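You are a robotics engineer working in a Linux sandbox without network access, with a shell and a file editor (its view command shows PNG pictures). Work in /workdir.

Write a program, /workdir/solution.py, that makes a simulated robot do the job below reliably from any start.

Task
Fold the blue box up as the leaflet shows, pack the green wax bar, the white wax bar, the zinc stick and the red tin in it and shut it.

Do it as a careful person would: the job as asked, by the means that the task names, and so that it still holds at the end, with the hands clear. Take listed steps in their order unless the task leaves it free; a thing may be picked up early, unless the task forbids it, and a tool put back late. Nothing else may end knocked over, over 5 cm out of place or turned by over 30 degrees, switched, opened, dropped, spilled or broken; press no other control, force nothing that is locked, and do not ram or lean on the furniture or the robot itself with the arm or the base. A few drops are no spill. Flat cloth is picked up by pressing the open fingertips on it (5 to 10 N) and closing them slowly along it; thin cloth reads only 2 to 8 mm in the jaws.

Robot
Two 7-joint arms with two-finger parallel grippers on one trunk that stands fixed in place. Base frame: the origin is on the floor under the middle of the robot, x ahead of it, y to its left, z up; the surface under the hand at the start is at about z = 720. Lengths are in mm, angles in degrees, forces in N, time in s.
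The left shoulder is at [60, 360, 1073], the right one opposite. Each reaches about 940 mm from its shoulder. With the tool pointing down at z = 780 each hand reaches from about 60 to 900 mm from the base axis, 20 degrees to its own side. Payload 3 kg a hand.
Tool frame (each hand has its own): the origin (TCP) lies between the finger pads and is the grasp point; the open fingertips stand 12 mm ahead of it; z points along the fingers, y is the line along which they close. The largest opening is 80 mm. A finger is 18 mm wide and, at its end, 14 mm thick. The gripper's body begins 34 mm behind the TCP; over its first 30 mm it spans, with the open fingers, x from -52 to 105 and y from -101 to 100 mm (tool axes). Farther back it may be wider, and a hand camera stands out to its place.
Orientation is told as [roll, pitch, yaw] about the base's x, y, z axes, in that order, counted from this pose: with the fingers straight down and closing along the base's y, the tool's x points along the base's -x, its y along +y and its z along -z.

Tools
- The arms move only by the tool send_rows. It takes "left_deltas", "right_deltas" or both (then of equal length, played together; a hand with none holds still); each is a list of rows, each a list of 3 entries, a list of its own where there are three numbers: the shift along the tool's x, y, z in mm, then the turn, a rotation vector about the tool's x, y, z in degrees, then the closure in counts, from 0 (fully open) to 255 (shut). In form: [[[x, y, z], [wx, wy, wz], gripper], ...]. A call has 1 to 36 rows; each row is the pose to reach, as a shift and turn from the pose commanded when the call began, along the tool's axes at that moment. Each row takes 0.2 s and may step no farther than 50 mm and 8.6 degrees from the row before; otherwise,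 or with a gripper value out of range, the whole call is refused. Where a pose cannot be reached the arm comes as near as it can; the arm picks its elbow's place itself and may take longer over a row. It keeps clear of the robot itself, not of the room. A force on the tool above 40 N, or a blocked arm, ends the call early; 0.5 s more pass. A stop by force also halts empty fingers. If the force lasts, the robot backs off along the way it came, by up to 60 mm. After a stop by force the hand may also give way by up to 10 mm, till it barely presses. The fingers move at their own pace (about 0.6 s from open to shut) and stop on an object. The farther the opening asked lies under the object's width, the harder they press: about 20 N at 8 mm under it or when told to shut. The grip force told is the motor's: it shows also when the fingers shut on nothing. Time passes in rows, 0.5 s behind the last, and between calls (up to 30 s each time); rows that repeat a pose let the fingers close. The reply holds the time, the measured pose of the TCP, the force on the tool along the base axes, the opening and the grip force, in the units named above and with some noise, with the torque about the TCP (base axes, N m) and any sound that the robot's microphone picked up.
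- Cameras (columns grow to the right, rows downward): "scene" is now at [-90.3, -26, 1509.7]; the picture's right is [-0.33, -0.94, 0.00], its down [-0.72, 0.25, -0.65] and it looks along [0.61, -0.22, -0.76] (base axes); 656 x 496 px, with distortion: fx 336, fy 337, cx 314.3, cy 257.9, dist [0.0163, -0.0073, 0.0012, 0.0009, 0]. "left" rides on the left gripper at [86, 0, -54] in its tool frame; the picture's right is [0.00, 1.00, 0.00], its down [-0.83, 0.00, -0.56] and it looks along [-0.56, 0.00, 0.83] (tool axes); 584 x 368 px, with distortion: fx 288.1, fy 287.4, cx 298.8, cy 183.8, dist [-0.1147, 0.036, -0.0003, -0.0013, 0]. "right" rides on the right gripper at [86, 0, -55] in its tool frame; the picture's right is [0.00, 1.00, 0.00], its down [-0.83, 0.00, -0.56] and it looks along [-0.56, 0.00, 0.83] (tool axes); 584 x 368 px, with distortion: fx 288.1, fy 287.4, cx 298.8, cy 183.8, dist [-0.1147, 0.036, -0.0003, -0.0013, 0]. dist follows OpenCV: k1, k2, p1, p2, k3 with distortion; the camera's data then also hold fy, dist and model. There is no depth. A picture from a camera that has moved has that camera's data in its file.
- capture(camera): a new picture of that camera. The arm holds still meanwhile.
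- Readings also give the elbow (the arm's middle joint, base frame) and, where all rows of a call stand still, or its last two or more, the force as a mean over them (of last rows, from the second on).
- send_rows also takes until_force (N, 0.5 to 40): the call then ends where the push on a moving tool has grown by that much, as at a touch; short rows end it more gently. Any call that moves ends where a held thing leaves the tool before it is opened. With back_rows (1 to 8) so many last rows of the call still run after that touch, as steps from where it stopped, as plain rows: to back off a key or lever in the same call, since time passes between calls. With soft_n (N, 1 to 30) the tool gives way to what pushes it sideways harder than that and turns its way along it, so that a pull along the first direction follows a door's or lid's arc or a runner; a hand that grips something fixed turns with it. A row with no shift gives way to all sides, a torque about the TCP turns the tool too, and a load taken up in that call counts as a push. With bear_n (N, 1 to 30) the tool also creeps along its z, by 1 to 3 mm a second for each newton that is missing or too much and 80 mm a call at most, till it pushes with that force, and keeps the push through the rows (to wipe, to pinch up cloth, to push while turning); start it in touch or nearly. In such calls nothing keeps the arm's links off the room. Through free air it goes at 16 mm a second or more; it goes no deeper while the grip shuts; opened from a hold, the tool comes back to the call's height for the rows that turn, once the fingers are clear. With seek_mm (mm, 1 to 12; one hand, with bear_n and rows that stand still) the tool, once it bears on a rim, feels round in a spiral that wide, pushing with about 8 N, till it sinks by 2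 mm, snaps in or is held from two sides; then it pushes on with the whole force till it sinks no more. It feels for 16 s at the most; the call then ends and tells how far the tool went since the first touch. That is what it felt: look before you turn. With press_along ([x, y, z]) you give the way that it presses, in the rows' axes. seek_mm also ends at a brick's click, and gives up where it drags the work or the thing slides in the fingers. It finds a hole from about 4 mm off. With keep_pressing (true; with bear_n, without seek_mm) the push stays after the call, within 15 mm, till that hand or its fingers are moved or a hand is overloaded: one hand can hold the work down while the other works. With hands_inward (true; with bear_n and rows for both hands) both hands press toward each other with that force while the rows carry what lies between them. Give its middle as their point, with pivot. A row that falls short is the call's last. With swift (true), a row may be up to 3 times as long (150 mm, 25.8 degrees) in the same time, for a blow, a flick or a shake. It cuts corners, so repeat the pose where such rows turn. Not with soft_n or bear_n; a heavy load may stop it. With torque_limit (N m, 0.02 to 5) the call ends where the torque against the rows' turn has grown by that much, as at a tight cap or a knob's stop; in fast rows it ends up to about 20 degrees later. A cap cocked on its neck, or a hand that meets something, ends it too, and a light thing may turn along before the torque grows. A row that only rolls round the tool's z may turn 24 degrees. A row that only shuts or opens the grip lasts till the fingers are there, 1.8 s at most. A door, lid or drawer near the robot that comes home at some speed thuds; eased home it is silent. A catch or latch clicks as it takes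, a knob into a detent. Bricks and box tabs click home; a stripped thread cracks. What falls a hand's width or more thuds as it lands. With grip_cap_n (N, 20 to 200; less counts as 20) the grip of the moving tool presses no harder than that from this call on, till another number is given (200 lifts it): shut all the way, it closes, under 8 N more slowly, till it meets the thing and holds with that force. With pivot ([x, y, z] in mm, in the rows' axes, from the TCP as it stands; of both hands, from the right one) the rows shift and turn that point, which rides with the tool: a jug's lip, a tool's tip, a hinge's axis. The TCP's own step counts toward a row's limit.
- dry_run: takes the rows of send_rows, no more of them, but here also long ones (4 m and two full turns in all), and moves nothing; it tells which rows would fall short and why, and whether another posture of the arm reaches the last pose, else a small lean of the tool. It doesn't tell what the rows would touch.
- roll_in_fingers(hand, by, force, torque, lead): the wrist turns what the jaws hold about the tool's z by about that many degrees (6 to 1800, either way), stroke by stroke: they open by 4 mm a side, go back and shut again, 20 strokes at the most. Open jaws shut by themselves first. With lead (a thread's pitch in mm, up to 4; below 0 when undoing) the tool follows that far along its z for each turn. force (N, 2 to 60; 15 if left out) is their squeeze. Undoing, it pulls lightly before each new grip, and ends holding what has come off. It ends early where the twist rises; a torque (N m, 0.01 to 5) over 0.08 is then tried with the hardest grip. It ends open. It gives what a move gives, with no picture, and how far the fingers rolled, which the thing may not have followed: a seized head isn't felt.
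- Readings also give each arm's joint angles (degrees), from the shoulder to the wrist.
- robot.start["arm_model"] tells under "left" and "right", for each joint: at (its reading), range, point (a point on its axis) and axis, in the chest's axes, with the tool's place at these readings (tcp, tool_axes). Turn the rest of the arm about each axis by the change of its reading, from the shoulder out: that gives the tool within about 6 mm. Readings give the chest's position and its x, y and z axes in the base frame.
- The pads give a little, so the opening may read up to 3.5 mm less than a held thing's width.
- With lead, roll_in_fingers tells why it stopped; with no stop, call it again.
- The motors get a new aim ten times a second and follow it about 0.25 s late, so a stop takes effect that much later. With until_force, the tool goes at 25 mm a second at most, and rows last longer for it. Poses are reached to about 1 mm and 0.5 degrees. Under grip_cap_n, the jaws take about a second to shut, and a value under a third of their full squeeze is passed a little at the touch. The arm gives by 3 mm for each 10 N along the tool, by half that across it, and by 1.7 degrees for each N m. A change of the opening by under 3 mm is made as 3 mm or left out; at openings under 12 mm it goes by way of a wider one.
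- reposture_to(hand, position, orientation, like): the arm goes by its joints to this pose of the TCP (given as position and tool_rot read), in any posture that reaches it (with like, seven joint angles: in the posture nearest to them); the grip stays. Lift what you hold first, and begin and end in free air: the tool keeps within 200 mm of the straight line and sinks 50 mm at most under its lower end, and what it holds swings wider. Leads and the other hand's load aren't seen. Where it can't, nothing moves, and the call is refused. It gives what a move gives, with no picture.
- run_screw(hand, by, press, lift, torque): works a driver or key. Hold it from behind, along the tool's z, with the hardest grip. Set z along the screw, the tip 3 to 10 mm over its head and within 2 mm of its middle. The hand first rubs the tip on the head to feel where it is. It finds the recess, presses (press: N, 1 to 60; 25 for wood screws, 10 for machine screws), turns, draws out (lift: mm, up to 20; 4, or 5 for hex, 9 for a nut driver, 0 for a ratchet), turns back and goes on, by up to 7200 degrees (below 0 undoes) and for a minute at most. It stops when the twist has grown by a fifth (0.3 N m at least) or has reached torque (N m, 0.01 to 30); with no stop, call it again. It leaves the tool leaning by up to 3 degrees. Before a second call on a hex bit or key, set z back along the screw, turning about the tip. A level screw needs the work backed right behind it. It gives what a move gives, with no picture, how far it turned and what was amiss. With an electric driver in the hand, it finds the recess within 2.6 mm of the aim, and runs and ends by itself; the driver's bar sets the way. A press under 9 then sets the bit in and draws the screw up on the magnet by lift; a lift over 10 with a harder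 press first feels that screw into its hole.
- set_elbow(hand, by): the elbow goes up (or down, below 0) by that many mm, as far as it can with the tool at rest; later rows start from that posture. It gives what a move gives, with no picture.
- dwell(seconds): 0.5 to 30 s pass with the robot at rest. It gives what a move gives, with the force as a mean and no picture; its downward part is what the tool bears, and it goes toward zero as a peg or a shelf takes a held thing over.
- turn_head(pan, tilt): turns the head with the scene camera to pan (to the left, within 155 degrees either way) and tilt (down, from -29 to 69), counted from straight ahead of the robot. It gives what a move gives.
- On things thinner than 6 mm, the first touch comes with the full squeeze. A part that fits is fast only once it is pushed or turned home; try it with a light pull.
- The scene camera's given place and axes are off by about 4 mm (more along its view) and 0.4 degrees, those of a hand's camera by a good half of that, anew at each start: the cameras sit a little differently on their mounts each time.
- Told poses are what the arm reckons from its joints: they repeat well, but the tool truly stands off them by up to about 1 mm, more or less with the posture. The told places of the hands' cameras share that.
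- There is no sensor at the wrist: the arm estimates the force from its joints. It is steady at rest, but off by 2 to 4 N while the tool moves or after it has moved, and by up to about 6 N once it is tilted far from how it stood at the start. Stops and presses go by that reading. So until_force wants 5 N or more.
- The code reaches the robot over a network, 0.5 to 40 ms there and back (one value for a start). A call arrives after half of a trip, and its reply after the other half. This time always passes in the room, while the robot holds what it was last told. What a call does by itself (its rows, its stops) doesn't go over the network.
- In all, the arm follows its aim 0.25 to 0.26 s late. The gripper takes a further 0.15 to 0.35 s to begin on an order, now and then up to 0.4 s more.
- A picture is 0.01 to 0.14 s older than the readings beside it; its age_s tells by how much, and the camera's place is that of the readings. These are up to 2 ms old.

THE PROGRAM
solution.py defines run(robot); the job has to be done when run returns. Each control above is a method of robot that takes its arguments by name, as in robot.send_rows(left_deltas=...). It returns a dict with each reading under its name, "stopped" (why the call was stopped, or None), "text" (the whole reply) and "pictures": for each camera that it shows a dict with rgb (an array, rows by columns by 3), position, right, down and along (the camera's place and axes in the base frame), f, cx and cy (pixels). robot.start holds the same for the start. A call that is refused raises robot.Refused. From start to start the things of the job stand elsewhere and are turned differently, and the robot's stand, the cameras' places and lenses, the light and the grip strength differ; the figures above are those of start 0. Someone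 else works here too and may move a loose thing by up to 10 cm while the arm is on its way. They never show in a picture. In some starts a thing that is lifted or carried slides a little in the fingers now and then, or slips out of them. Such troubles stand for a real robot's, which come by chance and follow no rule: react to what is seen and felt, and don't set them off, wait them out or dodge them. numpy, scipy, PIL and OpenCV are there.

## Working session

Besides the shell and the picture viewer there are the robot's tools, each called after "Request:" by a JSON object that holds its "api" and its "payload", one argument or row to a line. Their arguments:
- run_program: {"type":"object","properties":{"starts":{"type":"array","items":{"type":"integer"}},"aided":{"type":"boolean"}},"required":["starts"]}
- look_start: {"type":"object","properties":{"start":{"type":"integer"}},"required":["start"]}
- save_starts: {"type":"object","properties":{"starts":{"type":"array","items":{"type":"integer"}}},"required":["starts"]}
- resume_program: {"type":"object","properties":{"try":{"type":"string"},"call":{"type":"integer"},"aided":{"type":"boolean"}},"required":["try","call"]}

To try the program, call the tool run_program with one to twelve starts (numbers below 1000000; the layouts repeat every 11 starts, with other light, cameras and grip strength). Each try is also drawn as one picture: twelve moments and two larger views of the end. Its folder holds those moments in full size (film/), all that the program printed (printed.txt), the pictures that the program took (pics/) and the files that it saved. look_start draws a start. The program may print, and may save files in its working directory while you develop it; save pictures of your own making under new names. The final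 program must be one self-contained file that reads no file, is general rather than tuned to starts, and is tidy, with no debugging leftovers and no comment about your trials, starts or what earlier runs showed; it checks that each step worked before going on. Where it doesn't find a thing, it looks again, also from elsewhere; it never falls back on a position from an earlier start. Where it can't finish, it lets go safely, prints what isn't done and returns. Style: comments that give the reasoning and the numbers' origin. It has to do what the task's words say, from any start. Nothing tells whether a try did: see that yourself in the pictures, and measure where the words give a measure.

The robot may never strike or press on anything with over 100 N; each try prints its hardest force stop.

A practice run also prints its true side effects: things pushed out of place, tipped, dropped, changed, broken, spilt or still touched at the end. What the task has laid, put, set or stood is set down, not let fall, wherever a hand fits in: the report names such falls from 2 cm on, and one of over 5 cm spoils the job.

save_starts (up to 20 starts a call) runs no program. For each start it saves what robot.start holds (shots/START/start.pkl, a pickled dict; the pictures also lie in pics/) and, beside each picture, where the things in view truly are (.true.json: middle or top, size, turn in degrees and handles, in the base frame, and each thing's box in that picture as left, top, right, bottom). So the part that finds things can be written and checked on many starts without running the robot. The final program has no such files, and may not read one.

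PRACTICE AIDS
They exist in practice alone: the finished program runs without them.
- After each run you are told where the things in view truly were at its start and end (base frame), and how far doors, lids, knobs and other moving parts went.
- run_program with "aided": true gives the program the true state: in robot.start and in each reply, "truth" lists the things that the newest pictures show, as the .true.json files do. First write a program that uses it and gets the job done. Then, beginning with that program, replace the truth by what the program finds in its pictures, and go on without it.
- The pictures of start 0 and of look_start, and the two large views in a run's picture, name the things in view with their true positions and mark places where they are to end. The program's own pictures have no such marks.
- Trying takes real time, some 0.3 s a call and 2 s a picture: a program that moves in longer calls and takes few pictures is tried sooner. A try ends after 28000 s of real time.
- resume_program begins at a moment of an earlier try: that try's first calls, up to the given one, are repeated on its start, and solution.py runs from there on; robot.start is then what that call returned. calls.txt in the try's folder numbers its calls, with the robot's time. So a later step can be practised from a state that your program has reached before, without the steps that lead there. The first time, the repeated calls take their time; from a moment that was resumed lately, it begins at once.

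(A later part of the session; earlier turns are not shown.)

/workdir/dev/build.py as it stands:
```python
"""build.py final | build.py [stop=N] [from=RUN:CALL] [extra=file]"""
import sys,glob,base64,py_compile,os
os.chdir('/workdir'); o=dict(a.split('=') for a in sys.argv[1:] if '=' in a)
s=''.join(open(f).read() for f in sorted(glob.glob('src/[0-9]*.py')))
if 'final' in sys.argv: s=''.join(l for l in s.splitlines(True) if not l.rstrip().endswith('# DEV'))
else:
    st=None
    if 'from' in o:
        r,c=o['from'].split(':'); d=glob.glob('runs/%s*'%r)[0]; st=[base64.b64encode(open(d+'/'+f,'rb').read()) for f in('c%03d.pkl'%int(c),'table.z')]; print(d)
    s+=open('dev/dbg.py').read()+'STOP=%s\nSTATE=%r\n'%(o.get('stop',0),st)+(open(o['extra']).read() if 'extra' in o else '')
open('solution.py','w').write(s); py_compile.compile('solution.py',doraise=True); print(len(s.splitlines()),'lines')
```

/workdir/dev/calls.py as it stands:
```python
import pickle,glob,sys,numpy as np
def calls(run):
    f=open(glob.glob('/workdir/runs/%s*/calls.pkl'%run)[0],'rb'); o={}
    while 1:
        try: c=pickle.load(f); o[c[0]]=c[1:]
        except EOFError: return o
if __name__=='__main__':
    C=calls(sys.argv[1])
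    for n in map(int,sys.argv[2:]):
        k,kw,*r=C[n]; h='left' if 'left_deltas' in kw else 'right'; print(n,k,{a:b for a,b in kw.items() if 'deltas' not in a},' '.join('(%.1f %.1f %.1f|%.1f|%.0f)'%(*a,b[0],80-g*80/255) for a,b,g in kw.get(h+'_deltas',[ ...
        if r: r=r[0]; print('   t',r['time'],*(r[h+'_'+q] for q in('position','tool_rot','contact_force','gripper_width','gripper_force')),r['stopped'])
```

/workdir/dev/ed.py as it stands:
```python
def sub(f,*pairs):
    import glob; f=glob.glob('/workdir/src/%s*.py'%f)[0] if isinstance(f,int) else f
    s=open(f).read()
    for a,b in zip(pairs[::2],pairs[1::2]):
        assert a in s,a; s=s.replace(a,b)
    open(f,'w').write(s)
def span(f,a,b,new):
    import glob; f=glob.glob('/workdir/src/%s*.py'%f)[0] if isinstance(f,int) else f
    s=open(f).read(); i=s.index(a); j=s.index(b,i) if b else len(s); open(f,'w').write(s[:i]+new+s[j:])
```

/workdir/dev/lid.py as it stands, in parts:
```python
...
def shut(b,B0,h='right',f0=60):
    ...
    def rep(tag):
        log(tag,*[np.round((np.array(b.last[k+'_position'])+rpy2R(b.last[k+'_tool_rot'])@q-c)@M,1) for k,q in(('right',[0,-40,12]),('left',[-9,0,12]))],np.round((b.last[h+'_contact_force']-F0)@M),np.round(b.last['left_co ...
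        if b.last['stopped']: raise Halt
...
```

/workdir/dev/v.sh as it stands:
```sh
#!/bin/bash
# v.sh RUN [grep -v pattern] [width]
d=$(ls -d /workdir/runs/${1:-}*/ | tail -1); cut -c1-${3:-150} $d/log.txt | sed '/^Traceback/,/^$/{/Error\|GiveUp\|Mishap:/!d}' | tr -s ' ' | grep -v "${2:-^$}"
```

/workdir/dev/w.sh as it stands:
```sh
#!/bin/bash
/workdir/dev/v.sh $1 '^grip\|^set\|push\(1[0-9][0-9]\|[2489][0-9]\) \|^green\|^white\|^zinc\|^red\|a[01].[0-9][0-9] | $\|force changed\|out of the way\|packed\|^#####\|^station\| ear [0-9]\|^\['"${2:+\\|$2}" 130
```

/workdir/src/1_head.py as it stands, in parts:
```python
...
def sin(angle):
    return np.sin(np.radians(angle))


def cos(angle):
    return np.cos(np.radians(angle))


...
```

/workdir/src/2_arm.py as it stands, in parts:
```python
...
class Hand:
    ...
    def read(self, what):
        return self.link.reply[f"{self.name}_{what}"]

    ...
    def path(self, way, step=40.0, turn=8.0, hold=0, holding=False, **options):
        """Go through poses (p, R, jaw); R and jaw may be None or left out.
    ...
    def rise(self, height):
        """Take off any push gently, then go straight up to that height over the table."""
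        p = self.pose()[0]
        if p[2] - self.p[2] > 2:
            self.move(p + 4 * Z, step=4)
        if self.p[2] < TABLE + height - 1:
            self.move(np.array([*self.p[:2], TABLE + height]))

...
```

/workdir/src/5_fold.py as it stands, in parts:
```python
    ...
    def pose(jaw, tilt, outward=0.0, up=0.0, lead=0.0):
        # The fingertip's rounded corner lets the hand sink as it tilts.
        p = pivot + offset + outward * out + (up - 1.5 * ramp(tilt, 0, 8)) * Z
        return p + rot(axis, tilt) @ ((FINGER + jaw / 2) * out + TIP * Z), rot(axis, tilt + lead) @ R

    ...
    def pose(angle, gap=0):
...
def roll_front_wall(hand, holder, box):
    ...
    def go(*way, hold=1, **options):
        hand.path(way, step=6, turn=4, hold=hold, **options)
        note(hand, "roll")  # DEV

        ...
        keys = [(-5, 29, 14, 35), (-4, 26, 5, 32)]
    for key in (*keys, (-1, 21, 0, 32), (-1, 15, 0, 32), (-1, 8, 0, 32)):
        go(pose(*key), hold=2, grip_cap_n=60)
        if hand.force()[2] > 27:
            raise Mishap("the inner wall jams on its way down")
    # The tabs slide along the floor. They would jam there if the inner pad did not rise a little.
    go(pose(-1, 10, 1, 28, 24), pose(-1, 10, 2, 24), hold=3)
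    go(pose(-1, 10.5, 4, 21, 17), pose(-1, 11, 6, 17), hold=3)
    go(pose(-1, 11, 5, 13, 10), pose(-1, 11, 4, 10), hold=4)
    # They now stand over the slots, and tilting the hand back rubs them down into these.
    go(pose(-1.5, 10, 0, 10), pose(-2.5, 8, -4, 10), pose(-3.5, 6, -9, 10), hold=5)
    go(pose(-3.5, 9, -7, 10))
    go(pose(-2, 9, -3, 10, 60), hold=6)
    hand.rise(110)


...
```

```bash
cd /workdir && cat dev/dbg.py && dev/v.sh 082 '^$' 150 | head -120; cat dev/geo.py
```

```text
# ---- DEV ONLY
import pickle, time, traceback, zlib, base64
_log=open('log.txt','w',buffering=1)
np.set_printoptions(precision=1,suppress=True,linewidth=200)
_calls=open('calls.pkl','wb')
def log(*a): print(*a,file=_log)
def truth(rep): return {t['name'].replace('blue box ',''):t for t in rep.get('truth') or []}
class _D: n=0; T={}; job=None; steps=None; shot={}
_N=['left side','right side','left front ear','right front ear','front wall','wall top','inner wall','left back ear','right back ear','back wall','lid','left lid wing','right lid wing','lid flap']
_A=[' S','/',' FE','/',' F','/','/',' BE','/',' B','/',' W','/',' fl']
def _ang(g): return re.sub(r' [A-Za-z]+[-0?/]+(?= |$)','',''.join(a+('%.0f'%g(n) if g(n) is not None else '?') for a,n in zip(_A,_N)))
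def _tr(T=None):
    if T is None:
        T=_D.T; b=T.get('blue box'); s=''
        if b:
            p=np.array([*b['centre'][:2],b['yaw'],b.get('tilt',0)])
            if abs(p-_D.shot.get('p',0)).max()>1.5: _D.shot['p']=p; s='[%d %d %d]'%tuple(p[:3])+(' tilt%d'%p[3] if p[3]>1 else '')
        for n,a in zip(_N,_S):
            if n in T and abs(T[n]['now']-_D.shot.get(n,0))>2: _D.shot[n]=T[n]['now']; s+=' %s%.0f'%(a,T[n]['now'])
        return s
    b=T.get('blue box'); return (b and '[%d %d %d]'%(*b['centre'][:2],b['yaw'])+(' tilt%d'%b['tilt'] if b.get('tilt',0)>1 else '') or '')+_ang(lambda n:T[n]['now'] if n in T else None)
_S='Sl Sr FEl FEr F T I BEl BEr B L Wl Wr fl'.split()
class Spy:
    def __init__(s,r): s.r=r; s.start=r.start; s.Refused=r.Refused
    def __getattr__(s,k):
        def f(**kw):
            _D.n+=1; rep=getattr(s.r,k)(**kw); _D.T=truth(rep); pickle.dump((_D.n,k,kw,{a:b for a,b in rep.items() if a!='pictures'}),_calls); _calls.flush()
            x=' | '.join(l for l in rep['text'].split('\n') if l and not l.startswith(('time','left_','right_','chest','head','left joints','right joints','stops so far')))
            x=re.sub(r'stopped in |; the commanded pose[^|]*| hand| on the tool| by as much as was asked| .the readings are from after the stop.','',x)
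            if x and k!='capture': log('   !',_D.n,x[:150])
            return rep
        return f
def keep(rep,cam,tag,job):
    pic=dict(rep['pictures'][cam]); pic['rgb']=cv2.imencode('.png',np.asarray(pic['rgb'],np.uint8))[1]
    pickle.dump(dict(pic=pic,truth=truth(rep),state=dict(job.box.state),bias=job.right.R@job.bias),open('d%03d_%s.pkl'%(_D.n,tag),'wb'))
    if job.station is not None: checkpoint(job,None)
def report(job,pic):
    b=job.box; T=_D.T; t=T.get('blue box'); s=''
    for n,a in zip(_N,_S):
        if abs(b[n]-_D.shot.get('e'+n,0))>3: _D.shot['e'+n]=b[n]; s+=' %s%.0f'%(a,b[n])
    e=t and np.array([b['x']-t['centre'][0],b['y']-t['centre'][1],wrap(b['yaw']-t['yaw'])])
    log('look',_D.n,'a%.2f'%b.agreement(pic)+(' [%.0f %.0f %.0f]'%(b['x'],b['y'],wrap(b['yaw'])) if not t else ' ERR%s'%e if abs(e).max()>2 else '')+s,'|',_tr())
def report_thing(t):
    r=_D.T.get(t.name); b=_D.job.box; e=r and np.array([*(t.place[:2]-r['centre'][:2]),wrap(t.yaw-r['yaw'])*(not t.round)])
    log(t.name[:5],_D.n,'%.2f'%t.score,'(%.0f %.0f)'%tuple(((t.place-b.at(0,0))@b.axes)[:2]),*(('ERR',e) if r and abs(e).max()>2.2 else ()))
def where(m): return ' < '.join(f.name for f in traceback.extract_tb(m.__traceback__)[::-1] if f.name not in('until','path','move','act','<lambda>'))
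def note(h,tag):
    b=_D.job.box; log('   ',tag,_D.n,h.name[0],'%.0f %.0f %.0f F %.0f %.0f %.0f w%.0f'%(*((h.pose()[0]-b.at(0,0))@b.axes),*(h.force()@b.axes),h.read('gripper_width')),_tr())
def checkpoint(job,steps):
    if steps is not None:
        _D.steps=len(steps); log('#####',steps[0][0],'call',_D.n,'t%.0f'%job.link.reply['time'])
        if len(steps)<=STOP: raise GiveUp('dev stop')
    if job.station is None: return
    if not hasattr(_D,'tab'): _D.tab=1; open('table.z','wb').write(zlib.compress(pickle.dumps([np.int16(np.clip(m,-400,400)) for m in(job.table.edge,job.table.room)])))
    pickle.dump(dict(n=_D.n,steps=_D.steps,box=job.box.state,things=[(t.place,t.yaw) for t in job.things],packed=[job.things.index(t) for t in job.packed],bias=job.bias,station=job.station,
        hands=[(h.p,h.R,h.jaw) for h in(job.left,job.right)],reply={k:v for k,v in job.link.reply.items() if k not in('pictures','truth')}),open('c%03d.pkl'%_D.n,'wb'))
def spy(robot):
    r=Spy(robot)
    if STATE: r.start=pickle.loads(base64.b64decode(STATE[0]))['reply']
    return r
def resume(job,steps):
    _D.job=job
    if not STATE: return steps
    s=pickle.loads(base64.b64decode(STATE[0])); _D.n=s['n']; job.box.state=s['box']; job.bias=s['bias']; job.station=s['station']; job.packed=[job.things[i] for i in s['packed']]
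    job.table=Table.__new__(Table); job.table.edge,job.table.room=[m.astype(float) for m in pickle.loads(zlib.decompress(base64.b64decode(STATE[1])))]
    for t,v in zip(job.things,s['things']): t.place,t.yaw=v
    for h,v in zip((job.left,job.right),s['hands']): h.p,h.R,h.jaw=v
    return steps[-s['steps']:]
##### roll the front wall over call 229 t458
look 231 a0.96 Sl93 Sr88 FEl88 FEr88 I19 BEl-30 BEr-12 | [542 -206 -167] Sl92 Sr87 FEl88 FEr87 BEl-29 BEr-11
== the front wall rolled over and locked t459
 roll 241 l 1 -165 15 F 0 -0 -0 w0 T6 I7
 roll 242 l 1 -164 15 F 1 -4 1 w0 
 roll 243 l 0 -164 15 F 2 -6 2 w0 
 roll 244 l -0 -155 34 F -0 -6 0 w0 F8 T17 I18
 roll 245 l -0 -135 57 F 0 -6 2 w0 F29 T23 I20
 roll 246 l -0 -86 71 F 1 -4 6 w0 F64 T37
 roll 247 l -0 -99 61 F 0 -1 6 w36 F72 T30 I17
 roll 248 l -0 -79 56 F 1 -2 5 w36 FEr89 F88 T32
 roll 249 l -0 -72 54 F 0 -8 5 w35 FEl104 FEr104 F91 T42
 roll 250 l -1 -65 52 F 2 -6 5 w35 FEl107 FEr107 T60
 roll 254 l -1 -59 50 F -1 -2 7 w36 [544 -211 -168] FEl91 FEr93 T76
 roll 255 l -1 -57 44 F -1 1 5 w32 Sr90 T97
 roll 256 l -1 -53 40 F -1 1 8 w32 I25
 roll 257 l -1 -53 33 F 0 2 7 w32 FEr90 I37
 roll 258 l -1 -53 25 F 0 0 5 w32 [543 -207 -167] I41
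 ! 259 row 5 (left): the held thing left the tool
 roll 260 l -0 -59 25 F -0 -1 3 w25 F88 I54
 roll 261 l 0 -63 25 F -1 0 1 w20 [542 -205 -167] T92 I67
 roll 262 l 0 -65 26 F -0 1 3 w19 [542 -202 -167]
 roll 263 l -0 -63 26 F 2 -2 15 w22 FEl93 FEr93 F91 T85 I74
 roll 264 l -0 -66 26 F 1 -0 10 w16 T72 I98
 roll 265 l -0 -66 22 F 2 1 -0 w60 Sr87 FEl89 FEr87 F52 T56 I51
look 271 a1.00 F52 T52 I55 | 
== the front wall rolled over and locked t525
 roll 280 l -1 -58 57 F -1 -5 1 w51 FEr90 F91
 roll 281 l -1 -59 50 F -2 -4 1 w36 [544 -205 -167] F88
 roll 282 l 0 -56 46 F -1 -3 -0 w36 
 roll 283 l -0 -55 42 F -1 -1 2 w32 T64 I56
 roll 284 l 1 -54 36 F -1 -1 2 w32 T71 I62
 roll 285 l 1 -55 29 F -0 -1 2 w33 T75 I66
 roll 286 l 0 -55 22 F -2 -1 2 w33 
 ! 287 row 5 (left): the held thing left the tool
 roll 288 l 0 -58 24 F -2 1 -2 w24 I83
 ! 289 row 3 (left): the held thing left the tool
 roll 290 l 0 -62 25 F -0 1 -1 w16 T77 I91
 roll 291 l -0 -66 25 F -0 1 -1 w15 [544 -201 -167]
 ! 292 heard: click, click
 roll 292 l -0 -65 21 F -2 1 3 w12 [544 -204 -167] T80 I100
 roll 293 l 0 -66 22 F -1 1 -1 w12 
 roll 294 l 0 -65 22 F -1 -0 -2 w60 
look 302 a1.00 F88 T85 I96 | 
== the front wall rolled over and locked t576
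 wall top 311 l -0 -68 54 F 0 -2 26 w80 F91 T89 I90
look 316 a1.00 | 
##### fold the back ears in call 316 t600
 if len(steps)<=STOP: raise GiveUp('dev stop')
<run_path>.GiveUp: dev stop
import sys; sys.path.insert(0,'/workdir/dev')
from calls import calls
exec(open('/workdir/src/1_head.py').read())
np.set_printoptions(precision=0,suppress=True)
C=calls(sys.argv[1]); h=sys.argv[2]; names=sys.argv[3].split(',')
for n in map(int,sys.argv[4:]):
    k,kw,r=C[n]; T={t['name'].replace('blue box ',''):t for t in r.get('truth') or []}; b=T['blue box']; c=np.array([*b['centre'][:2],720]); A=rot(Z,b['yaw'])
    if h+'_position' not in r: continue
    R=Rotation.from_euler('xyz',r[h+'_tool_rot'],degrees=True).as_matrix()@DOWN; p=np.array(r[h+'_position']); w=r[h+'_gripper_width']
    print(n,k[:4],*[(p+R@[0,s*(w/2+14),12]-c)@A for s in(1,-1)],*['%s%s %.0f'%(m,(T[m]['centre']-c)@A,T[m].get('now',0)) for m in names if m in T])
```

```bash
cd /workdir && cat dev/ed.py && python3 - <<'E'
exec(open('dev/ed.py').read())
sub(5,'''    go(pose(-1, 11, 5, 13, 10), pose(-1, 11, 4, 10), hold=4)
    # They now stand over the slots, and tilting the hand back rubs them down into these.
    go(pose(-1.5, 10, 0, 10), pose(-2.5, 8, -4, 10), pose(-3.5, 6, -9, 10), hold=5)
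    go(pose(-3.5, 9, -7, 10))
''','''    go(pose(-1, 11, 5, 13, 10), hold=0)
    # Rocking the hand forward walks them to the slots, and rocking it back rubs them in.
    for _ in range(3):
        go(pose(-1, 11, 4, 10), hold=4)
        go(pose(-1.5, 10, 0, 10), pose(-2.5, 8, -4, 10), pose(-3.5, 6, -9, 10), hold=5)
        go(pose(-3.5, 9, -7, 10), hold=2)
        if hand.read("gripper_width") < 13.5:
            break
''')
E
python3 dev/build.py from=081:229 stop=4
```

```text
def sub(f,*pairs):
    import glob; f=glob.glob('/workdir/src/%s*.py'%f)[0] if isinstance(f,int) else f
    s=open(f).read()
    for a,b in zip(pairs[::2],pairs[1::2]):
        assert a in s,a; s=s.replace(a,b)
    open(f,'w').write(s)
def span(f,a,b,new):
    import glob; f=glob.glob('/workdir/src/%s*.py'%f)[0] if isinstance(f,int) else f
    s=open(f).read(); i=s.index(a); j=s.index(b,i) if b else len(s); open(f,'w').write(s[:i]+new+s[j:])
runs/081_start0
1625 lines
```

Request:
{"api": "resume_program", "payload": {
  "try": "081_start0",
  "call": 229,
  "aided": true
}}

```text
start 0: the program ran to its end; ended at 609 s after 93 calls; force stops 0; side effects: none; picture: runs/083_start0/film.png
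truly, at the start (base frame, mm): blue box middle [682.0, -387.0, 721.0], turned 61.0 degrees; green wax bar middle [535.0, -80.0, 732.0], turned 129.0 degrees; blue box inside top [680.0, -386.0, 723.0], turned 61.0 degrees; white wax bar middle [445.0, -22.0, 732.0], turned 76.0 degrees; zinc stick middle [496.0, -570.0, 733.0], turned -40.0 degrees; red tin middle [574.0, -564.0, 731.0], turned 84.0 degrees; blue box left lid wing middle [480.0, -393.0, 721.0], turned to 0.0 degrees (shut 90.0, open 0.0); blue box left back ear middle [551.0, -443.0, 721.0], turned to 0.0 degrees (shut 90.0, open 0.0); leaflet middle [893.0, -3.0, 853.0], turned -72.0 degrees; blue box left side middle [629.0, -485.0, 721.0], turned to 0.0 degrees (shut 90.0, open 0.0); blue box lid middle [531.0, -305.0, 721.0], turned to 0.0 degrees (shut 90.0, open 0.0); blue box right lid wing middle [577.0, -215.0, 721.0], turned to 0.0 degrees (shut 90.0, open 0.0); blue box lid flap middle [461.0, -267.0, 721.0], turned to 0.0 degrees (shut 90.0, open 0.0); blue box back wall middle [604.0, -345.0, 721.0], turned to -0.0 degrees (shut 90.0, open 0.0); blue box right back ear middle [658.0, -248.0, 721.0], turned to 0.0 degrees (shut 90.0, open 0.0); blue box left front ear middle [708.0, -528.0, 721.0], turned to 0.0 degrees (shut 90.0, open 0.0)
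truly, at the end (base frame, mm): blue box middle [542.0, -205.0, 722.0], turned -167.0 degrees; green wax bar middle [581.0, 29.0, 732.0], turned 161.0 degrees; blue box inside top [543.0, -206.0, 723.0], turned -167.0 degrees; white wax bar middle [690.0, 13.0, 732.0], turned 65.0 degrees; zinc stick middle [519.0, 120.0, 733.0], turned 32.0 degrees; red tin middle [438.0, -15.0, 731.0], turned 147.0 degrees; blue box left back ear middle [661.0, -265.0, 741.0], turned to -28.6 degrees (shut 90.0, open 0.0); blue box left side middle [631.0, -184.0, 741.0], turned to 91.4 degrees (shut 90.0, open 0.0); blue box wall top middle [527.0, -140.0, 761.0], turned to 87.1 degrees (shut 90.0, open 0.0); blue box back wall middle [562.0, -291.0, 722.0], turned to -0.0 degrees (shut 90.0, open 0.0); blue box inner wall middle [528.0, -144.0, 742.0], turned to 91.8 degrees (shut 90.0, open 0.0); blue box left front ear middle [592.0, -125.0, 740.0], turned to 89.5 degrees (shut 90.0, open 0.0); blue box front wall middle [527.0, -137.0, 741.0], turned to 89.2 degrees (shut 90.0, open 0.0); blue box right side middle [453.0, -225.0, 741.0], turned to 88.8 degrees (shut 90.0, open 0.0); blue box right back ear middle [468.0, -312.0, 741.0], turned to -10.8 degrees (shut 90.0, open 0.0); blue box lid middle [581.0, -373.0, 722.0], turned to 0.0 degrees (shut 90.0, open 0.0)
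truly, parts that move: blue box left lid wing turns from 90 (shut) to 0 (open) degrees: 0 at the start, 0 to 0.1 on the way, 0.1 at the end; blue box left back ear turns from 90 (shut) to 0 (open) degrees: 0 at the start, -28.6 to 0 on the way, -28.6 at the end; blue box left side turns from 90 (shut) to 0 (open) degrees: 0 at the start, 0 to 92.1 on the way, 91.4 at the end; blue box lid turns from 90 (shut) to 0 (open) degrees: 0 at the start, 0 to 0.8 on the way, 0 at the end; blue box right lid wing turns from 90 (shut) to 0 (open) degrees: 0 at the start, 0 to 0.1 on the way, 0.1 at the end; blue box lid flap turns from 90 (shut) to 0 (open) degrees: 0 at the start, 0 to 0 on the way, 0 at the end; blue box back wall turns from 90 (shut) to 0 (open) degrees: -0 at the start, -0.4 to 0.6 on the way, -0 at the end; blue box right back ear turns from 90 (shut) to 0 (open) degrees: 0 at the start, -10.8 to 0 on the way, -10.8 at the end
Stopped: dev stop. Not done: fold the back ears in; fold the wings, the flap and the back wall; pack the four things; shut the lid.
```

```bash
cd /workdir && dev/v.sh 083 '^$' 150 | sed -n '17,70p'
```

```text
 roll 257 l -1 -52 33 F -1 2 6 w32 FEr91 I35
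 roll 258 l -1 -52 25 F 1 1 5 w33 [544 -207 -167] I40
 ! 259 row 5 (left): the held thing left the tool
 roll 260 l -0 -58 25 F -0 -0 1 w25 I51
 roll 261 l -0 -63 25 F -2 1 -0 w20 [543 -204 -167] F88 I60
 roll 262 l -0 -64 26 F -2 1 1 w20 
 roll 263 l -0 -65 25 F -1 2 2 w20 [542 -202 -167]
 roll 264 l -1 -63 27 F 1 -2 13 w23 F91 T89 I68
 roll 265 l -1 -66 26 F -0 -0 9 w18 T75 I92
 roll 266 l -1 -66 25 F -1 0 2 w14 [543 -204 -167] Sr88 F89 I94
 roll 267 l -1 -64 24 F -1 -1 10 w17 F91 T72 I98
 roll 268 l -1 -66 24 F -1 0 2 w14 I106
 roll 269 l -0 -66 25 F -0 2 -2 w11 [542 -206 -167]
 roll 270 l -1 -65 23 F 1 -0 6 w14 
 roll 271 l 0 -66 23 F 0 2 1 w13 
 roll 272 l 0 -65 22 F 0 1 -1 w60 [541 -204 -167] FEr87 F52 T56 I62
look 278 a0.96 F55 T52 I55 | 
== the front wall rolled over and locked t535
 roll 288 l 0 -57 57 F 0 -4 1 w50 FEr90 F91
 roll 289 l 0 -59 50 F -1 -2 0 w36 F88
 roll 290 l 0 -55 47 F -0 -3 -0 w36 
 roll 291 l 0 -55 42 F -1 -2 0 w32 
 roll 292 l 0 -54 36 F 0 0 1 w32 T64 I68
 roll 293 l 0 -55 30 F -1 -0 0 w32 T68 I72
 roll 294 l 1 -55 22 F -1 -2 1 w33 
 roll 295 l 1 -58 24 F 0 3 -3 w25 I86
 ! 296 row 5 (left): the held thing left the tool
 roll 297 l -0 -63 25 F 1 1 -1 w18 T73 I92
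 roll 298 l 0 -64 25 F 1 2 -2 w12 I102
 roll 299 l 0 -66 25 F 1 3 -2 w12 
 roll 300 l -0 -65 22 F 2 0 5 w14 F91 T69 I107
 roll 301 l 0 -66 22 F 1 0 -2 w12 T74
 roll 302 l 0 -65 22 F 0 2 -2 w60 T76 I102
look 310 a1.00 F88 T85 I96 | 
== the front wall rolled over and locked t588
 ! 315 heard: click, click
 wall top 317 l -0 -67 54 F 1 -1 22 w80 T87 I92
look 322 a1.00 | 
##### fold the back ears in call 322 t609
 if len(steps)<=STOP: raise GiveUp('dev stop')
<run_path>.GiveUp: dev stop
```

```bash
cd /workdir; grep -n "The tabs slide" -B3 -A12 dev/sol_080.py
```

```text
(no output)
```

```bash
cd /workdir && cat > dev/tab.py <<'E'
import sys; sys.path.insert(0,'/workdir/dev')
from calls import calls
exec(open('/workdir/src/1_head.py').read())
C=calls(sys.argv[1]); last={}
for n in range(int(sys.argv[2]),int(sys.argv[3])+1):
    k,kw,r=C[n]; T={t['name'].replace('blue box ',''):t for t in r.get('truth') or []}
    if 'inner wall' not in T or 'left_gripper_width' not in r: continue
    F,Tt,I=[T[m]['now'] if m in T else np.nan for m in('front wall','wall top','inner wall')]
    p=np.array([-69,1.5])
    for a,l in((F,39),(F+Tt,7),(F+Tt+I,40)): p=p+l*np.array([-cos(a),sin(a)])
    print(n,'F%.1f T%.1f I%.1f tip y%.1f z%.1f'%(F,Tt,I,*p),'w%.1f g%.1f'%(r['left_gripper_width'],r['left_gripper_force']),'Fz%.0f'%r['left_contact_force'][2],'tilt',T['blue box'].get('tilt'), 'ears',[T[m]['now'] for m in('left front ear','right front ear') if m in T])
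E
python3 dev/tab.py 083 258 272; python3 dev/tab.py 083 294 317;python3 dev/tab.py 082 286 294
```

```text
258 F90.6 T98.6 I39.8 tip y-35.4 z9.2 w32.9 g1.4 Fz6 tilt 0 ears [90.0, 90.0]
259 F90.3 T98.2 I52.4 tip y-42.4 z4.5 w24.8 g1.7 Fz2 tilt 0 ears [89.7, 89.7]
260 F90.2 T98.0 I51.2 tip y-41.6 z5.1 w25.3 g2.6 Fz2 tilt 0 ears [89.6, 89.7]
261 F88.3 T97.2 I59.7 tip y-46.4 z3.5 w20.2 g9.3 Fz0 tilt 0 ears [89.5, 89.4]
262 F88.3 T97.2 I59.8 tip y-46.5 z3.5 w19.9 g19.5 Fz2 tilt 0 ears [89.5, 89.4]
263 F88.3 T97.1 I59.9 tip y-46.5 z3.5 w19.9 g18.8 Fz2 tilt 0 ears [89.5, 89.4]
264 F90.7 T89.4 I67.7 tip y-46.4 z3.5 w22.8 g19.7 Fz14 tilt 0 ears [90.9, 90.8]
265 F90.6 T74.7 I91.9 tip y-53.0 z3.3 w17.9 g15.9 Fz10 tilt 0 ears [90.3, 90.2]
266 F88.6 T75.5 I94.3 tip y-55.2 z3.2 w14.0 g10.5 Fz2 tilt 0 ears [89.5, 89.4]
267 F90.7 T71.6 I98.1 tip y-55.2 z3.2 w17.1 g14.5 Fz11 tilt 0 ears [91.5, 91.5]
268 F90.1 T70.2 I105.8 tip y-59.6 z3.0 w13.5 g7.3 Fz3 tilt 0 ears [89.6, 90.3]
269 F89.5 T71.0 I105.6 tip y-60.0 z2.9 w11.0 g3.1 Fz-1 tilt 0 ears [89.5, 89.6]
270 F90.0 T70.4 I106.2 tip y-60.0 z2.9 w13.8 g7.8 Fz6 tilt 0 ears [89.5, 90.2]
271 F89.7 T70.7 I107.1 tip y-60.9 z2.9 w12.7 g6.3 Fz2 tilt 0 ears [89.5, 89.8]
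272 F52.3 T56.1 I62.2 tip y-51.2 z45.5 w59.5 g0.0 Fz-0 tilt 0 ears [89.4, 87.2]
294 F87.3 T68.2 I73.2 tip y-38.1 z13.3 w32.6 g1.8 Fz2 tilt 0 ears [89.6, 89.2]
295 F87.3 T68.5 I86.1 tip y-45.6 z8.0 w25.1 g1.3 Fz-2 tilt 1 ears [89.6, 89.2]
296 F88.3 T72.6 I92.4 tip y-52.0 z4.5 w18.0 g1.9 Fz-0 tilt 1 ears [89.6, 89.3]
297 F88.2 T72.9 I92.0 tip y-52.0 z4.5 w18.0 g1.8 Fz-0 tilt 1 ears [89.6, 89.3]
298 F89.2 T71.5 I102.2 tip y-58.0 z3.1 w12.3 g8.6 Fz-0 tilt 1 ears [89.5, 89.6]
299 F89.1 T71.5 I102.2 tip y-58.0 z3.1 w12.4 g6.2 Fz-1 tilt 1 ears [89.5, 89.5]
300 F90.7 T69.4 I106.8 tip y-59.8 z2.9 w13.8 g8.4 Fz6 tilt 0 ears [90.9, 91.2]
301 F89.8 T73.6 I106.6 tip y-62.4 z2.5 w11.6 g3.9 Fz-0 tilt 0 ears [89.5, 89.8]
302 F89.4 T76.4 I102.3 tip y-61.3 z2.2 w59.7 g0.1 Fz-0 tilt 0 ears [89.5, 89.5]
303 F89.4 T76.9 I101.8 tip y-61.3 z2.2 w59.7 g0.0 Fz-0 tilt 0 ears [89.5]
304 F89.4 T77.2 I101.5 tip y-61.3 z2.1 w59.7 g0.2 Fz-2 tilt 0 ears []
305 Fnan Tnan I100.9 tip ynan znan w59.7 g0.1 Fz-0 tilt 0 ears []
306 Fnan Tnan I100.8 tip ynan znan w59.7 g0.0 Fz-0 tilt 0 ears []
309 F89.4 T77.9 I100.8 tip y-61.3 z2.1 w59.7 g0.1 Fz-1 tilt 0 ears [89.5, 89.5]
313 F89.4 T77.9 I100.8 tip y-61.3 z2.1 w79.8 g0.1 Fz-1 tilt 0 ears [89.5, 89.5]
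314 F89.4 T77.9 I100.8 tip y-61.3 z2.1 w79.8 g0.0 Fz-0 tilt 0 ears [89.5, 89.5]
315 F89.3 T80.9 I97.9 tip y-61.3 z1.7 w79.6 g0.0 Fz7 tilt 0 ears [89.5, 89.5]
316 F90.7 T86.2 I92.7 tip y-61.3 z0.9 w79.6 g0.1 Fz18 tilt 0 ears [90.3, 91.0]
317 F90.7 T87.0 I91.9 tip y-61.2 z0.8 w79.6 g0.0 Fz21 tilt 0 ears [90.3, 90.8]
286 F86.3 T74.3 I67.4 tip y-38.1 z13.0 w32.8 g1.3 Fz2 tilt 0 ears [89.6, 89.1]
287 F87.6 T73.3 I83.4 tip y-46.7 z6.7 w23.8 g2.0 Fz-2 tilt 1 ears [89.6, 89.3]
288 F87.5 T73.3 I83.2 tip y-46.6 z6.8 w23.9 g2.0 Fz-2 tilt 1 ears [89.6, 89.3]
289 F88.5 T76.4 I91.9 tip y-54.1 z3.4 w16.3 g2.9 Fz-1 tilt 1 ears [89.5, 89.4]
290 F88.4 T77.0 I90.9 tip y-53.8 z3.4 w16.4 g2.1 Fz-1 tilt 1 ears [89.5, 89.4]
291 F88.5 T77.3 I91.1 tip y-54.2 z3.2 w15.4 g11.3 Fz-0 tilt 1 ears [89.5, 89.4]
292 F89.5 T80.4 I100.1 tip y-62.4 z1.7 w12.1 g4.3 Fz3 tilt 0 ears [89.5, 89.5]
293 F89.5 T80.4 I100.1 tip y-62.4 z1.7 w11.6 g2.8 Fz-1 tilt 1 ears [89.5, 89.5]
294 F89.3 T80.3 I98.4 tip y-61.2 z1.8 w59.7 g0.1 Fz-2 tilt 0 ears [89.5, 89.5]
```

```bash
cd /workdir && python3 - <<'E'
exec(open('dev/ed.py').read())
span(5,'    go(pose(-1, 11, 5, 13, 10), hold=0)','    hand.rise(110)','''    go(pose(-1, 11, 5, 13, 4), hold=0)
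    # Rocking the hand forward walks them to the slots, and rocking it back rubs them in.
    for _ in range(3):
        go(pose(-1, 11, 4, 10, 4), hold=4)
        go(pose(-1.5, 10, 0, 10, 4), pose(-2.5, 8, -4, 10, 4), pose(-3.5, 6, -8, 10, 4), hold=4)
        go(pose(-3, 9, -5, 10, 4), hold=2)
    go(pose(-2, 9, -2, 10, 4))
    go(pose(-2, 9, -2, 10, 60), hold=6)
''')
E
python3 dev/build.py from=081:229 stop=4
```

```text
runs/081_start0
1624 lines
```

Request:
{"api": "resume_program", "payload": {
  "try": "081_start0",
  "call": 229,
  "aided": true
}}

```text
start 0: the program ran to its end; ended at 559 s after 63 calls; force stops 0; side effects: none; picture: runs/084_start0/film.png
truly, at the start (base frame, mm): blue box middle [682.0, -387.0, 721.0], turned 61.0 degrees; green wax bar middle [535.0, -80.0, 732.0], turned 129.0 degrees; blue box inside top [680.0, -386.0, 723.0], turned 61.0 degrees; white wax bar middle [445.0, -22.0, 732.0], turned 76.0 degrees; zinc stick middle [496.0, -570.0, 733.0], turned -40.0 degrees; red tin middle [574.0, -564.0, 731.0], turned 84.0 degrees; blue box left lid wing middle [480.0, -393.0, 721.0], turned to 0.0 degrees (shut 90.0, open 0.0); blue box left back ear middle [551.0, -443.0, 721.0], turned to 0.0 degrees (shut 90.0, open 0.0); leaflet middle [893.0, -3.0, 853.0], turned -72.0 degrees; blue box left side middle [629.0, -485.0, 721.0], turned to 0.0 degrees (shut 90.0, open 0.0); blue box lid middle [531.0, -305.0, 721.0], turned to 0.0 degrees (shut 90.0, open 0.0); blue box right lid wing middle [577.0, -215.0, 721.0], turned to 0.0 degrees (shut 90.0, open 0.0); blue box lid flap middle [461.0, -267.0, 721.0], turned to 0.0 degrees (shut 90.0, open 0.0); blue box back wall middle [604.0, -345.0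, 721.0], turned to -0.0 degrees (shut 90.0, open 0.0); blue box right back ear middle [658.0, -248.0, 721.0], turned to 0.0 degrees (shut 90.0, open 0.0); blue box left front ear middle [708.0, -528.0, 721.0], turned to 0.0 degrees (shut 90.0, open 0.0)
truly, at the end (base frame, mm): blue box middle [542.0, -206.0, 722.0], turned -167.0 degrees; green wax bar middle [581.0, 29.0, 732.0], turned 161.0 degrees; blue box inside top [543.0, -208.0, 723.0], turned -167.0 degrees; white wax bar middle [690.0, 13.0, 732.0], turned 65.0 degrees; zinc stick middle [519.0, 120.0, 733.0], turned 32.0 degrees; red tin middle [438.0, -15.0, 731.0], turned 147.0 degrees; blue box left back ear middle [660.0, -267.0, 741.0], turned to -28.6 degrees (shut 90.0, open 0.0); blue box left side middle [631.0, -186.0, 741.0], turned to 91.8 degrees (shut 90.0, open 0.0); blue box wall top middle [528.0, -141.0, 761.0], turned to 88.4 degrees (shut 90.0, open 0.0); blue box back wall middle [562.0, -292.0, 722.0], turned to -0.0 degrees (shut 90.0, open 0.0); blue box inner wall middle [529.0, -145.0, 742.0], turned to 90.5 degrees (shut 90.0, open 0.0); blue box left front ear middle [593.0, -127.0, 740.0], turned to 89.5 degrees (shut 90.0, open 0.0); blue box front wall middle [527.0, -138.0, 741.0], turned to 89.2 degrees (shut 90.0, open 0.0); blue box right back ear middle [468.0, -312.0, 741.0], turned to -10.8 degrees (shut 90.0, open 0.0); blue box right side middle [453.0, -226.0, 741.0], turned to 88.9 degrees (shut 90.0, open 0.0); blue box lid middle [580.0, -374.0, 722.0], turned to 0.0 degrees (shut 90.0, open 0.0)
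truly, parts that move: blue box left lid wing turns from 90 (shut) to 0 (open) degrees: 0 at the start, 0 to 0.1 on the way, 0.1 at the end; blue box left back ear turns from 90 (shut) to 0 (open) degrees: 0 at the start, -28.6 to 0 on the way, -28.6 at the end; blue box left side turns from 90 (shut) to 0 (open) degrees: 0 at the start, 0 to 92.1 on the way, 91.8 at the end; blue box lid turns from 90 (shut) to 0 (open) degrees: 0 at the start, 0 to 0 on the way, 0 at the end; blue box right lid wing turns from 90 (shut) to 0 (open) degrees: 0 at the start, 0 to 0.1 on the way, 0.1 at the end; blue box lid flap turns from 90 (shut) to 0 (open) degrees: 0 at the start, 0 to 0 on the way, 0 at the end; blue box back wall turns from 90 (shut) to 0 (open) degrees: -0 at the start, -0.5 to 0.2 on the way, -0 at the end; blue box right back ear turns from 90 (shut) to 0 (open) degrees: 0 at the start, -10.8 to 0 on the way, -10.8 at the end
Stopped: dev stop. Not done: fold the back ears in; fold the wings, the flap and the back wall; pack the four things; shut the lid.
```

```bash
cd /workdir && dev/v.sh 084 'roll ' 150 | head -40; python3 dev/tab.py 084 258 275
```

```text
look 231 a0.96 Sl93 Sr88 FEl88 FEr88 I19 BEl-30 BEr-12 | [542 -206 -167] Sl92 Sr87 FEl88 FEr87 BEl-29 BEr-11
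== the front wall rolled over and locked t459
 ! 259 row 5 (left): the held thing left the tool
 ! 270 heard: click, click
look 279 a1.00 F88 T85 I96 | 
== the front wall rolled over and locked t537
 wall top 287 l -0 -68 54 F -0 -0 22 w80 T88 I91
look 292 a1.00 | 
##### fold the back ears in call 292 t559
 if len(steps)<=STOP: raise GiveUp('dev stop')
<run_path>.GiveUp: dev stop
258 F90.6 T98.6 I40.3 tip y-35.7 z9.0 w32.9 g1.3 Fz5 tilt 0 ears [90.0, 90.0]
259 F90.2 T98.1 I52.4 tip y-42.4 z4.6 w24.8 g1.9 Fz2 tilt 0 ears [89.7, 89.7]
260 F90.1 T98.0 I51.2 tip y-41.6 z5.1 w25.4 g2.7 Fz1 tilt 0 ears [89.6, 89.6]
261 F88.3 T97.8 I58.9 tip y-46.3 z3.5 w20.2 g9.1 Fz-0 tilt 0 ears [89.5, 89.4]
262 F88.3 T97.6 I59.2 tip y-46.4 z3.5 w19.9 g18.8 Fz1 tilt 0 ears [89.5, 89.4]
263 F88.3 T97.5 I59.3 tip y-46.4 z3.5 w19.9 g19.0 Fz3 tilt 0 ears [89.5, 89.4]
264 F90.7 T89.8 I67.1 tip y-46.3 z3.5 w22.6 g19.9 Fz14 tilt 0 ears [90.8, 90.8]
265 F90.6 T72.4 I96.5 tip y-54.6 z3.2 w15.9 g15.6 Fz10 tilt 0 ears [90.0, 90.0]
266 F89.6 T71.0 I106.2 tip y-60.4 z2.9 w10.2 g14.0 Fz-1 tilt 1 ears [89.5, 89.5]
267 F90.6 T72.4 I107.8 tip y-62.5 z2.5 w11.0 g14.4 Fz8 tilt 0 ears [90.0, 90.0]
268 F90.6 T72.8 I107.5 tip y-62.5 z2.5 w10.1 g12.6 Fz3 tilt 0 ears [89.9, 90.0]
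269 F89.8 T72.8 I107.4 tip y-62.5 z2.6 w9.3 g12.8 Fz-1 tilt 4 ears [89.5, 89.5]
270 F90.6 T79.4 I101.2 tip y-62.5 z1.7 w11.0 g14.3 Fz7 tilt 0 ears [89.9, 90.0]
271 F90.6 T79.4 I101.2 tip y-62.5 z1.7 w10.2 g12.3 Fz4 tilt 0 ears [89.9, 90.0]
272 F90.4 T79.4 I101.2 tip y-62.5 z1.7 w9.5 g11.6 Fz1 tilt 0 ears [89.8, 89.8]
273 F89.3 T79.1 I99.7 tip y-61.3 z1.9 w60.2 g0.0 Fz-0 tilt 0 ears [89.5, 89.5]
274 F89.3 T79.1 I99.7 tip y-61.3 z1.9 w60.2 g0.0 Fz-2 tilt 0 ears [89.5, 89.5]
275 F89.3 T79.1 I99.7 tip y-61.3 z1.9 w60.2 g0.2 Fz-1 tilt 0 ears [89.5, 89.5]
```

```bash
cd /workdir && python3 - <<'E'
exec(open('dev/ed.py').read())
span(5,'    for _ in range(3):\n        go(pose(-1, 11, 4, 10, 4)','    go(pose(-2, 9, -2, 10, 4))','''    for _ in range(5):
        go(pose(-1, 11, 4, 10, 4), hold=4)
        go(pose(-1.5, 10, 0, 10, 4), pose(-2.5, 8, -4, 10, 4), pose(-3.5, 6, -8, 10, 4), hold=4)
        if "click" in hand.link.reply["text"]:
            break
        go(pose(-3, 9, -5, 10, 4), hold=2)
''')
E
python3 dev/build.py
```

```text
1626 lines
```

Request:
{"api": "run_program", "payload": {
  "starts": [1],
  "aided": true
}}

```text
start 1: the program ran to its end; ended at 623 s after 333 calls; force stops 1, the hardest at 40 N; side effects: none; picture: runs/085_start1/film.png
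truly, at the start (base frame, mm): blue box middle [540.0, -422.0, 721.0], turned -114.0 degrees; green wax bar middle [469.0, -183.0, 732.0], turned 96.0 degrees; blue box inside top [541.0, -422.0, 723.0], turned -114.0 degrees; white wax bar middle [499.0, -59.0, 732.0], turned -29.0 degrees; zinc stick middle [477.0, -639.0, 733.0], turned 130.0 degrees; red tin middle [586.0, -694.0, 731.0], turned -2.0 degrees; blue box right front ear middle [412.0, -486.0, 721.0], turned to 0.0 degrees (shut 90.0, open 0.0); blue box right side middle [494.0, -523.0, 721.0], turned to 0.0 degrees (shut 90.0, open 0.0); blue box front wall middle [458.0, -386.0, 721.0], turned to -0.0 degrees (shut 90.0, open 0.0); blue box wall top middle [438.0, -376.0, 721.0], turned to -0.0 degrees (shut 90.0, open 0.0); blue box inner wall middle [417.0, -367.0, 721.0], turned to 0.0 degrees (shut 90.0, open 0.0); blue box right back ear middle [575.0, -559.0, 721.0], turned to 0.0 degrees (shut 90.0, open 0.0); blue box back wall middle [621.0, -458.0, 721.0], turned to -0.0 degrees (shut 90.0, open 0.0); blue box right lid wing middle [658.0, -586.0, 721.0], turned to 0.0 degrees (shut 90.0, open 0.0); blue box left front ear middle [503.0, -284.0, 721.0], turned to 0.0 degrees (shut 90.0, open 0.0); blue box left side middle [585.0, -320.0, 721.0], turned to 0.0 degrees (shut 90.0, open 0.0)
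truly, at the end (base frame, mm): blue box middle [494.0, -274.0, 722.0], turned -180.0 degrees; green wax bar middle [582.0, 29.0, 732.0], turned 109.0 degrees; blue box inside top [494.0, -275.0, 723.0], turned -180.0 degrees; white wax bar middle [465.0, 65.0, 732.0], turned -9.0 degrees; zinc stick middle [556.0, 138.0, 733.0], turned -151.0 degrees; red tin middle [438.0, -61.0, 731.0], turned 69.0 degrees; blue box right front ear middle [426.0, -208.0, 741.0], turned to 89.5 degrees (shut 90.0, open 0.0); blue box wall top middle [494.0, -208.0, 761.0], turned to 79.4 degrees (shut 90.0, open 0.0); blue box front wall middle [494.0, -204.0, 741.0], turned to 89.3 degrees (shut 90.0, open 0.0); blue box inner wall middle [494.0, -212.0, 743.0], turned to 99.3 degrees (shut 90.0, open 0.0); blue box right side middle [402.0, -274.0, 741.0], turned to 89.6 degrees (shut 90.0, open 0.0); blue box left front ear middle [561.0, -208.0, 741.0], turned to 89.5 degrees (shut 90.0, open 0.0); blue box left side middle [585.0, -274.0, 741.0], turned to 89.8 degrees (shut 90.0, open 0.0); blue box right back ear middle [397.0, -361.0, 741.0], turned to -14.9 degrees (shut 90.0, open 0.0); blue box back wall middle [494.0, -363.0, 722.0], turned to -0.0 degrees (shut 90.0, open 0.0); blue box left back ear middle [593.0, -360.0, 741.0], turned to -18.6 degrees (shut 90.0, open 0.0)
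truly, parts that move: blue box right front ear turns from 90 (shut) to 0 (open) degrees: 0 at the start, -32.1 to 152.6 on the way, 89.5 at the end; blue box right side turns from 90 (shut) to 0 (open) degrees: 0 at the start, 0 to 149.2 on the way, 89.6 at the end; blue box front wall turns from 90 (shut) to 0 (open) degrees: -0 at the start, -0.1 to 91.6 on the way, 89.3 at the end; blue box wall top turns from 90 (shut) to 0 (open) degrees: -0 at the start, -0 to 98.1 on the way, 79.4 at the end; blue box inner wall turns from 90 (shut) to 0 (open) degrees: 0 at the start, -0.1 to 105.2 on the way, 99.3 at the end; blue box right back ear turns from 90 (shut) to 0 (open) degrees: 0 at the start, -32.7 to 0 on the way, -14.9 at the end; blue box back wall turns from 90 (shut) to 0 (open) degrees: -0 at the start, -0.5 to 1 on the way, -0 at the end; blue box right lid wing turns from 90 (shut) to 0 (open) degrees: 0 at the start, 0 to 0.1 on the way, 0.1 at the end
Getting the white wax bar out of the way: the jaws did not get the white wax bar
Getting the white wax bar out of the way: the jaws did not get the white wax bar
Getting the white wax bar out of the way: the jaws did not get the white wax bar
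Getting the white wax bar out of the way: the jaws did not get the white wax bar
Stopped: could not get the white wax bar out of the way. Not done: roll the front wall over; fold the back ears in; fold the wings, the flap and the back wall; pack the four things; shut the lid.
```

```bash
cd /workdir; dev/w.sh 085 'roll \| push\|shut[0-9]' | head -120
```

```text
look 77 a0.92 BEl-3 BEr-5 | [540 -422 -114]
== the sides upright t144
== the box to where both arms reach it t144
 ! 83 row 9 (right): the force passed its limit at 40 N
look 88 a0.92 | [531 -394 -129]
== the box to where both arms reach it t168
 towed 94 r -4 -63 16 F 1 7 15 w76 [497 -274 179]
 bite 107 r -91 45 14 F 1 1 28 w74 [495 -273 179]
 lifted 1 111 r -83 45 27 F -1 1 25 w68 Sl41
look 119 a0.87 Sl15 | Sl20
 bite 127 r 91 45 13 F 1 0 28 w73 [497 -273 179]
 lifted 1 131 r 85 45 26 F 4 -1 22 w65 Sr40
look 139 a0.88 Sr15 | [495 -273 179] Sr19
 over 0.2 158 r -78 45 28 F -5 0 10 w0 Sl152 FEl-41 BEl-41
 over -0.3 170 r 78 45 28 F 10 -0 12 w0 Sr149 FEr-32 BEr-33
look 180 a0.97 Sl90 Sr89 FEl-19 FEr-16 BEl-21 BEr-17 | Sr89 BEl-19 BEr-15
== the front ears folded in t358
look 219 a0.99 FEl88 FEr87 | Sl90 Sr89 FEl89 FEr87
== the front wall rolled over and locked t437
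 bite 230 l -1 -113 14 F 3 -6 28 w72 [498 -276 180]
 lifted 1 234 l -1 -104 28 F -1 -3 25 w66 T15 I26
 ! 235 row 5 (left): the held thing left the tool
look 243 a0.96 I19 | [493 -272 180]
== the front wall rolled over and locked t486
 ! 278 heard: click, click
look 286 a0.99 F86 T85 I96 | 
== the front wall rolled over and locked t556
MISHAP the jaws did not get the white wax bar | carry
MISHAP the jaws did not get the white wax bar | carry
MISHAP the jaws did not get the white wax bar | carry
MISHAP the jaws did not get the white wax bar | carry
 raise GiveUp(f"could not get {aim}")
```

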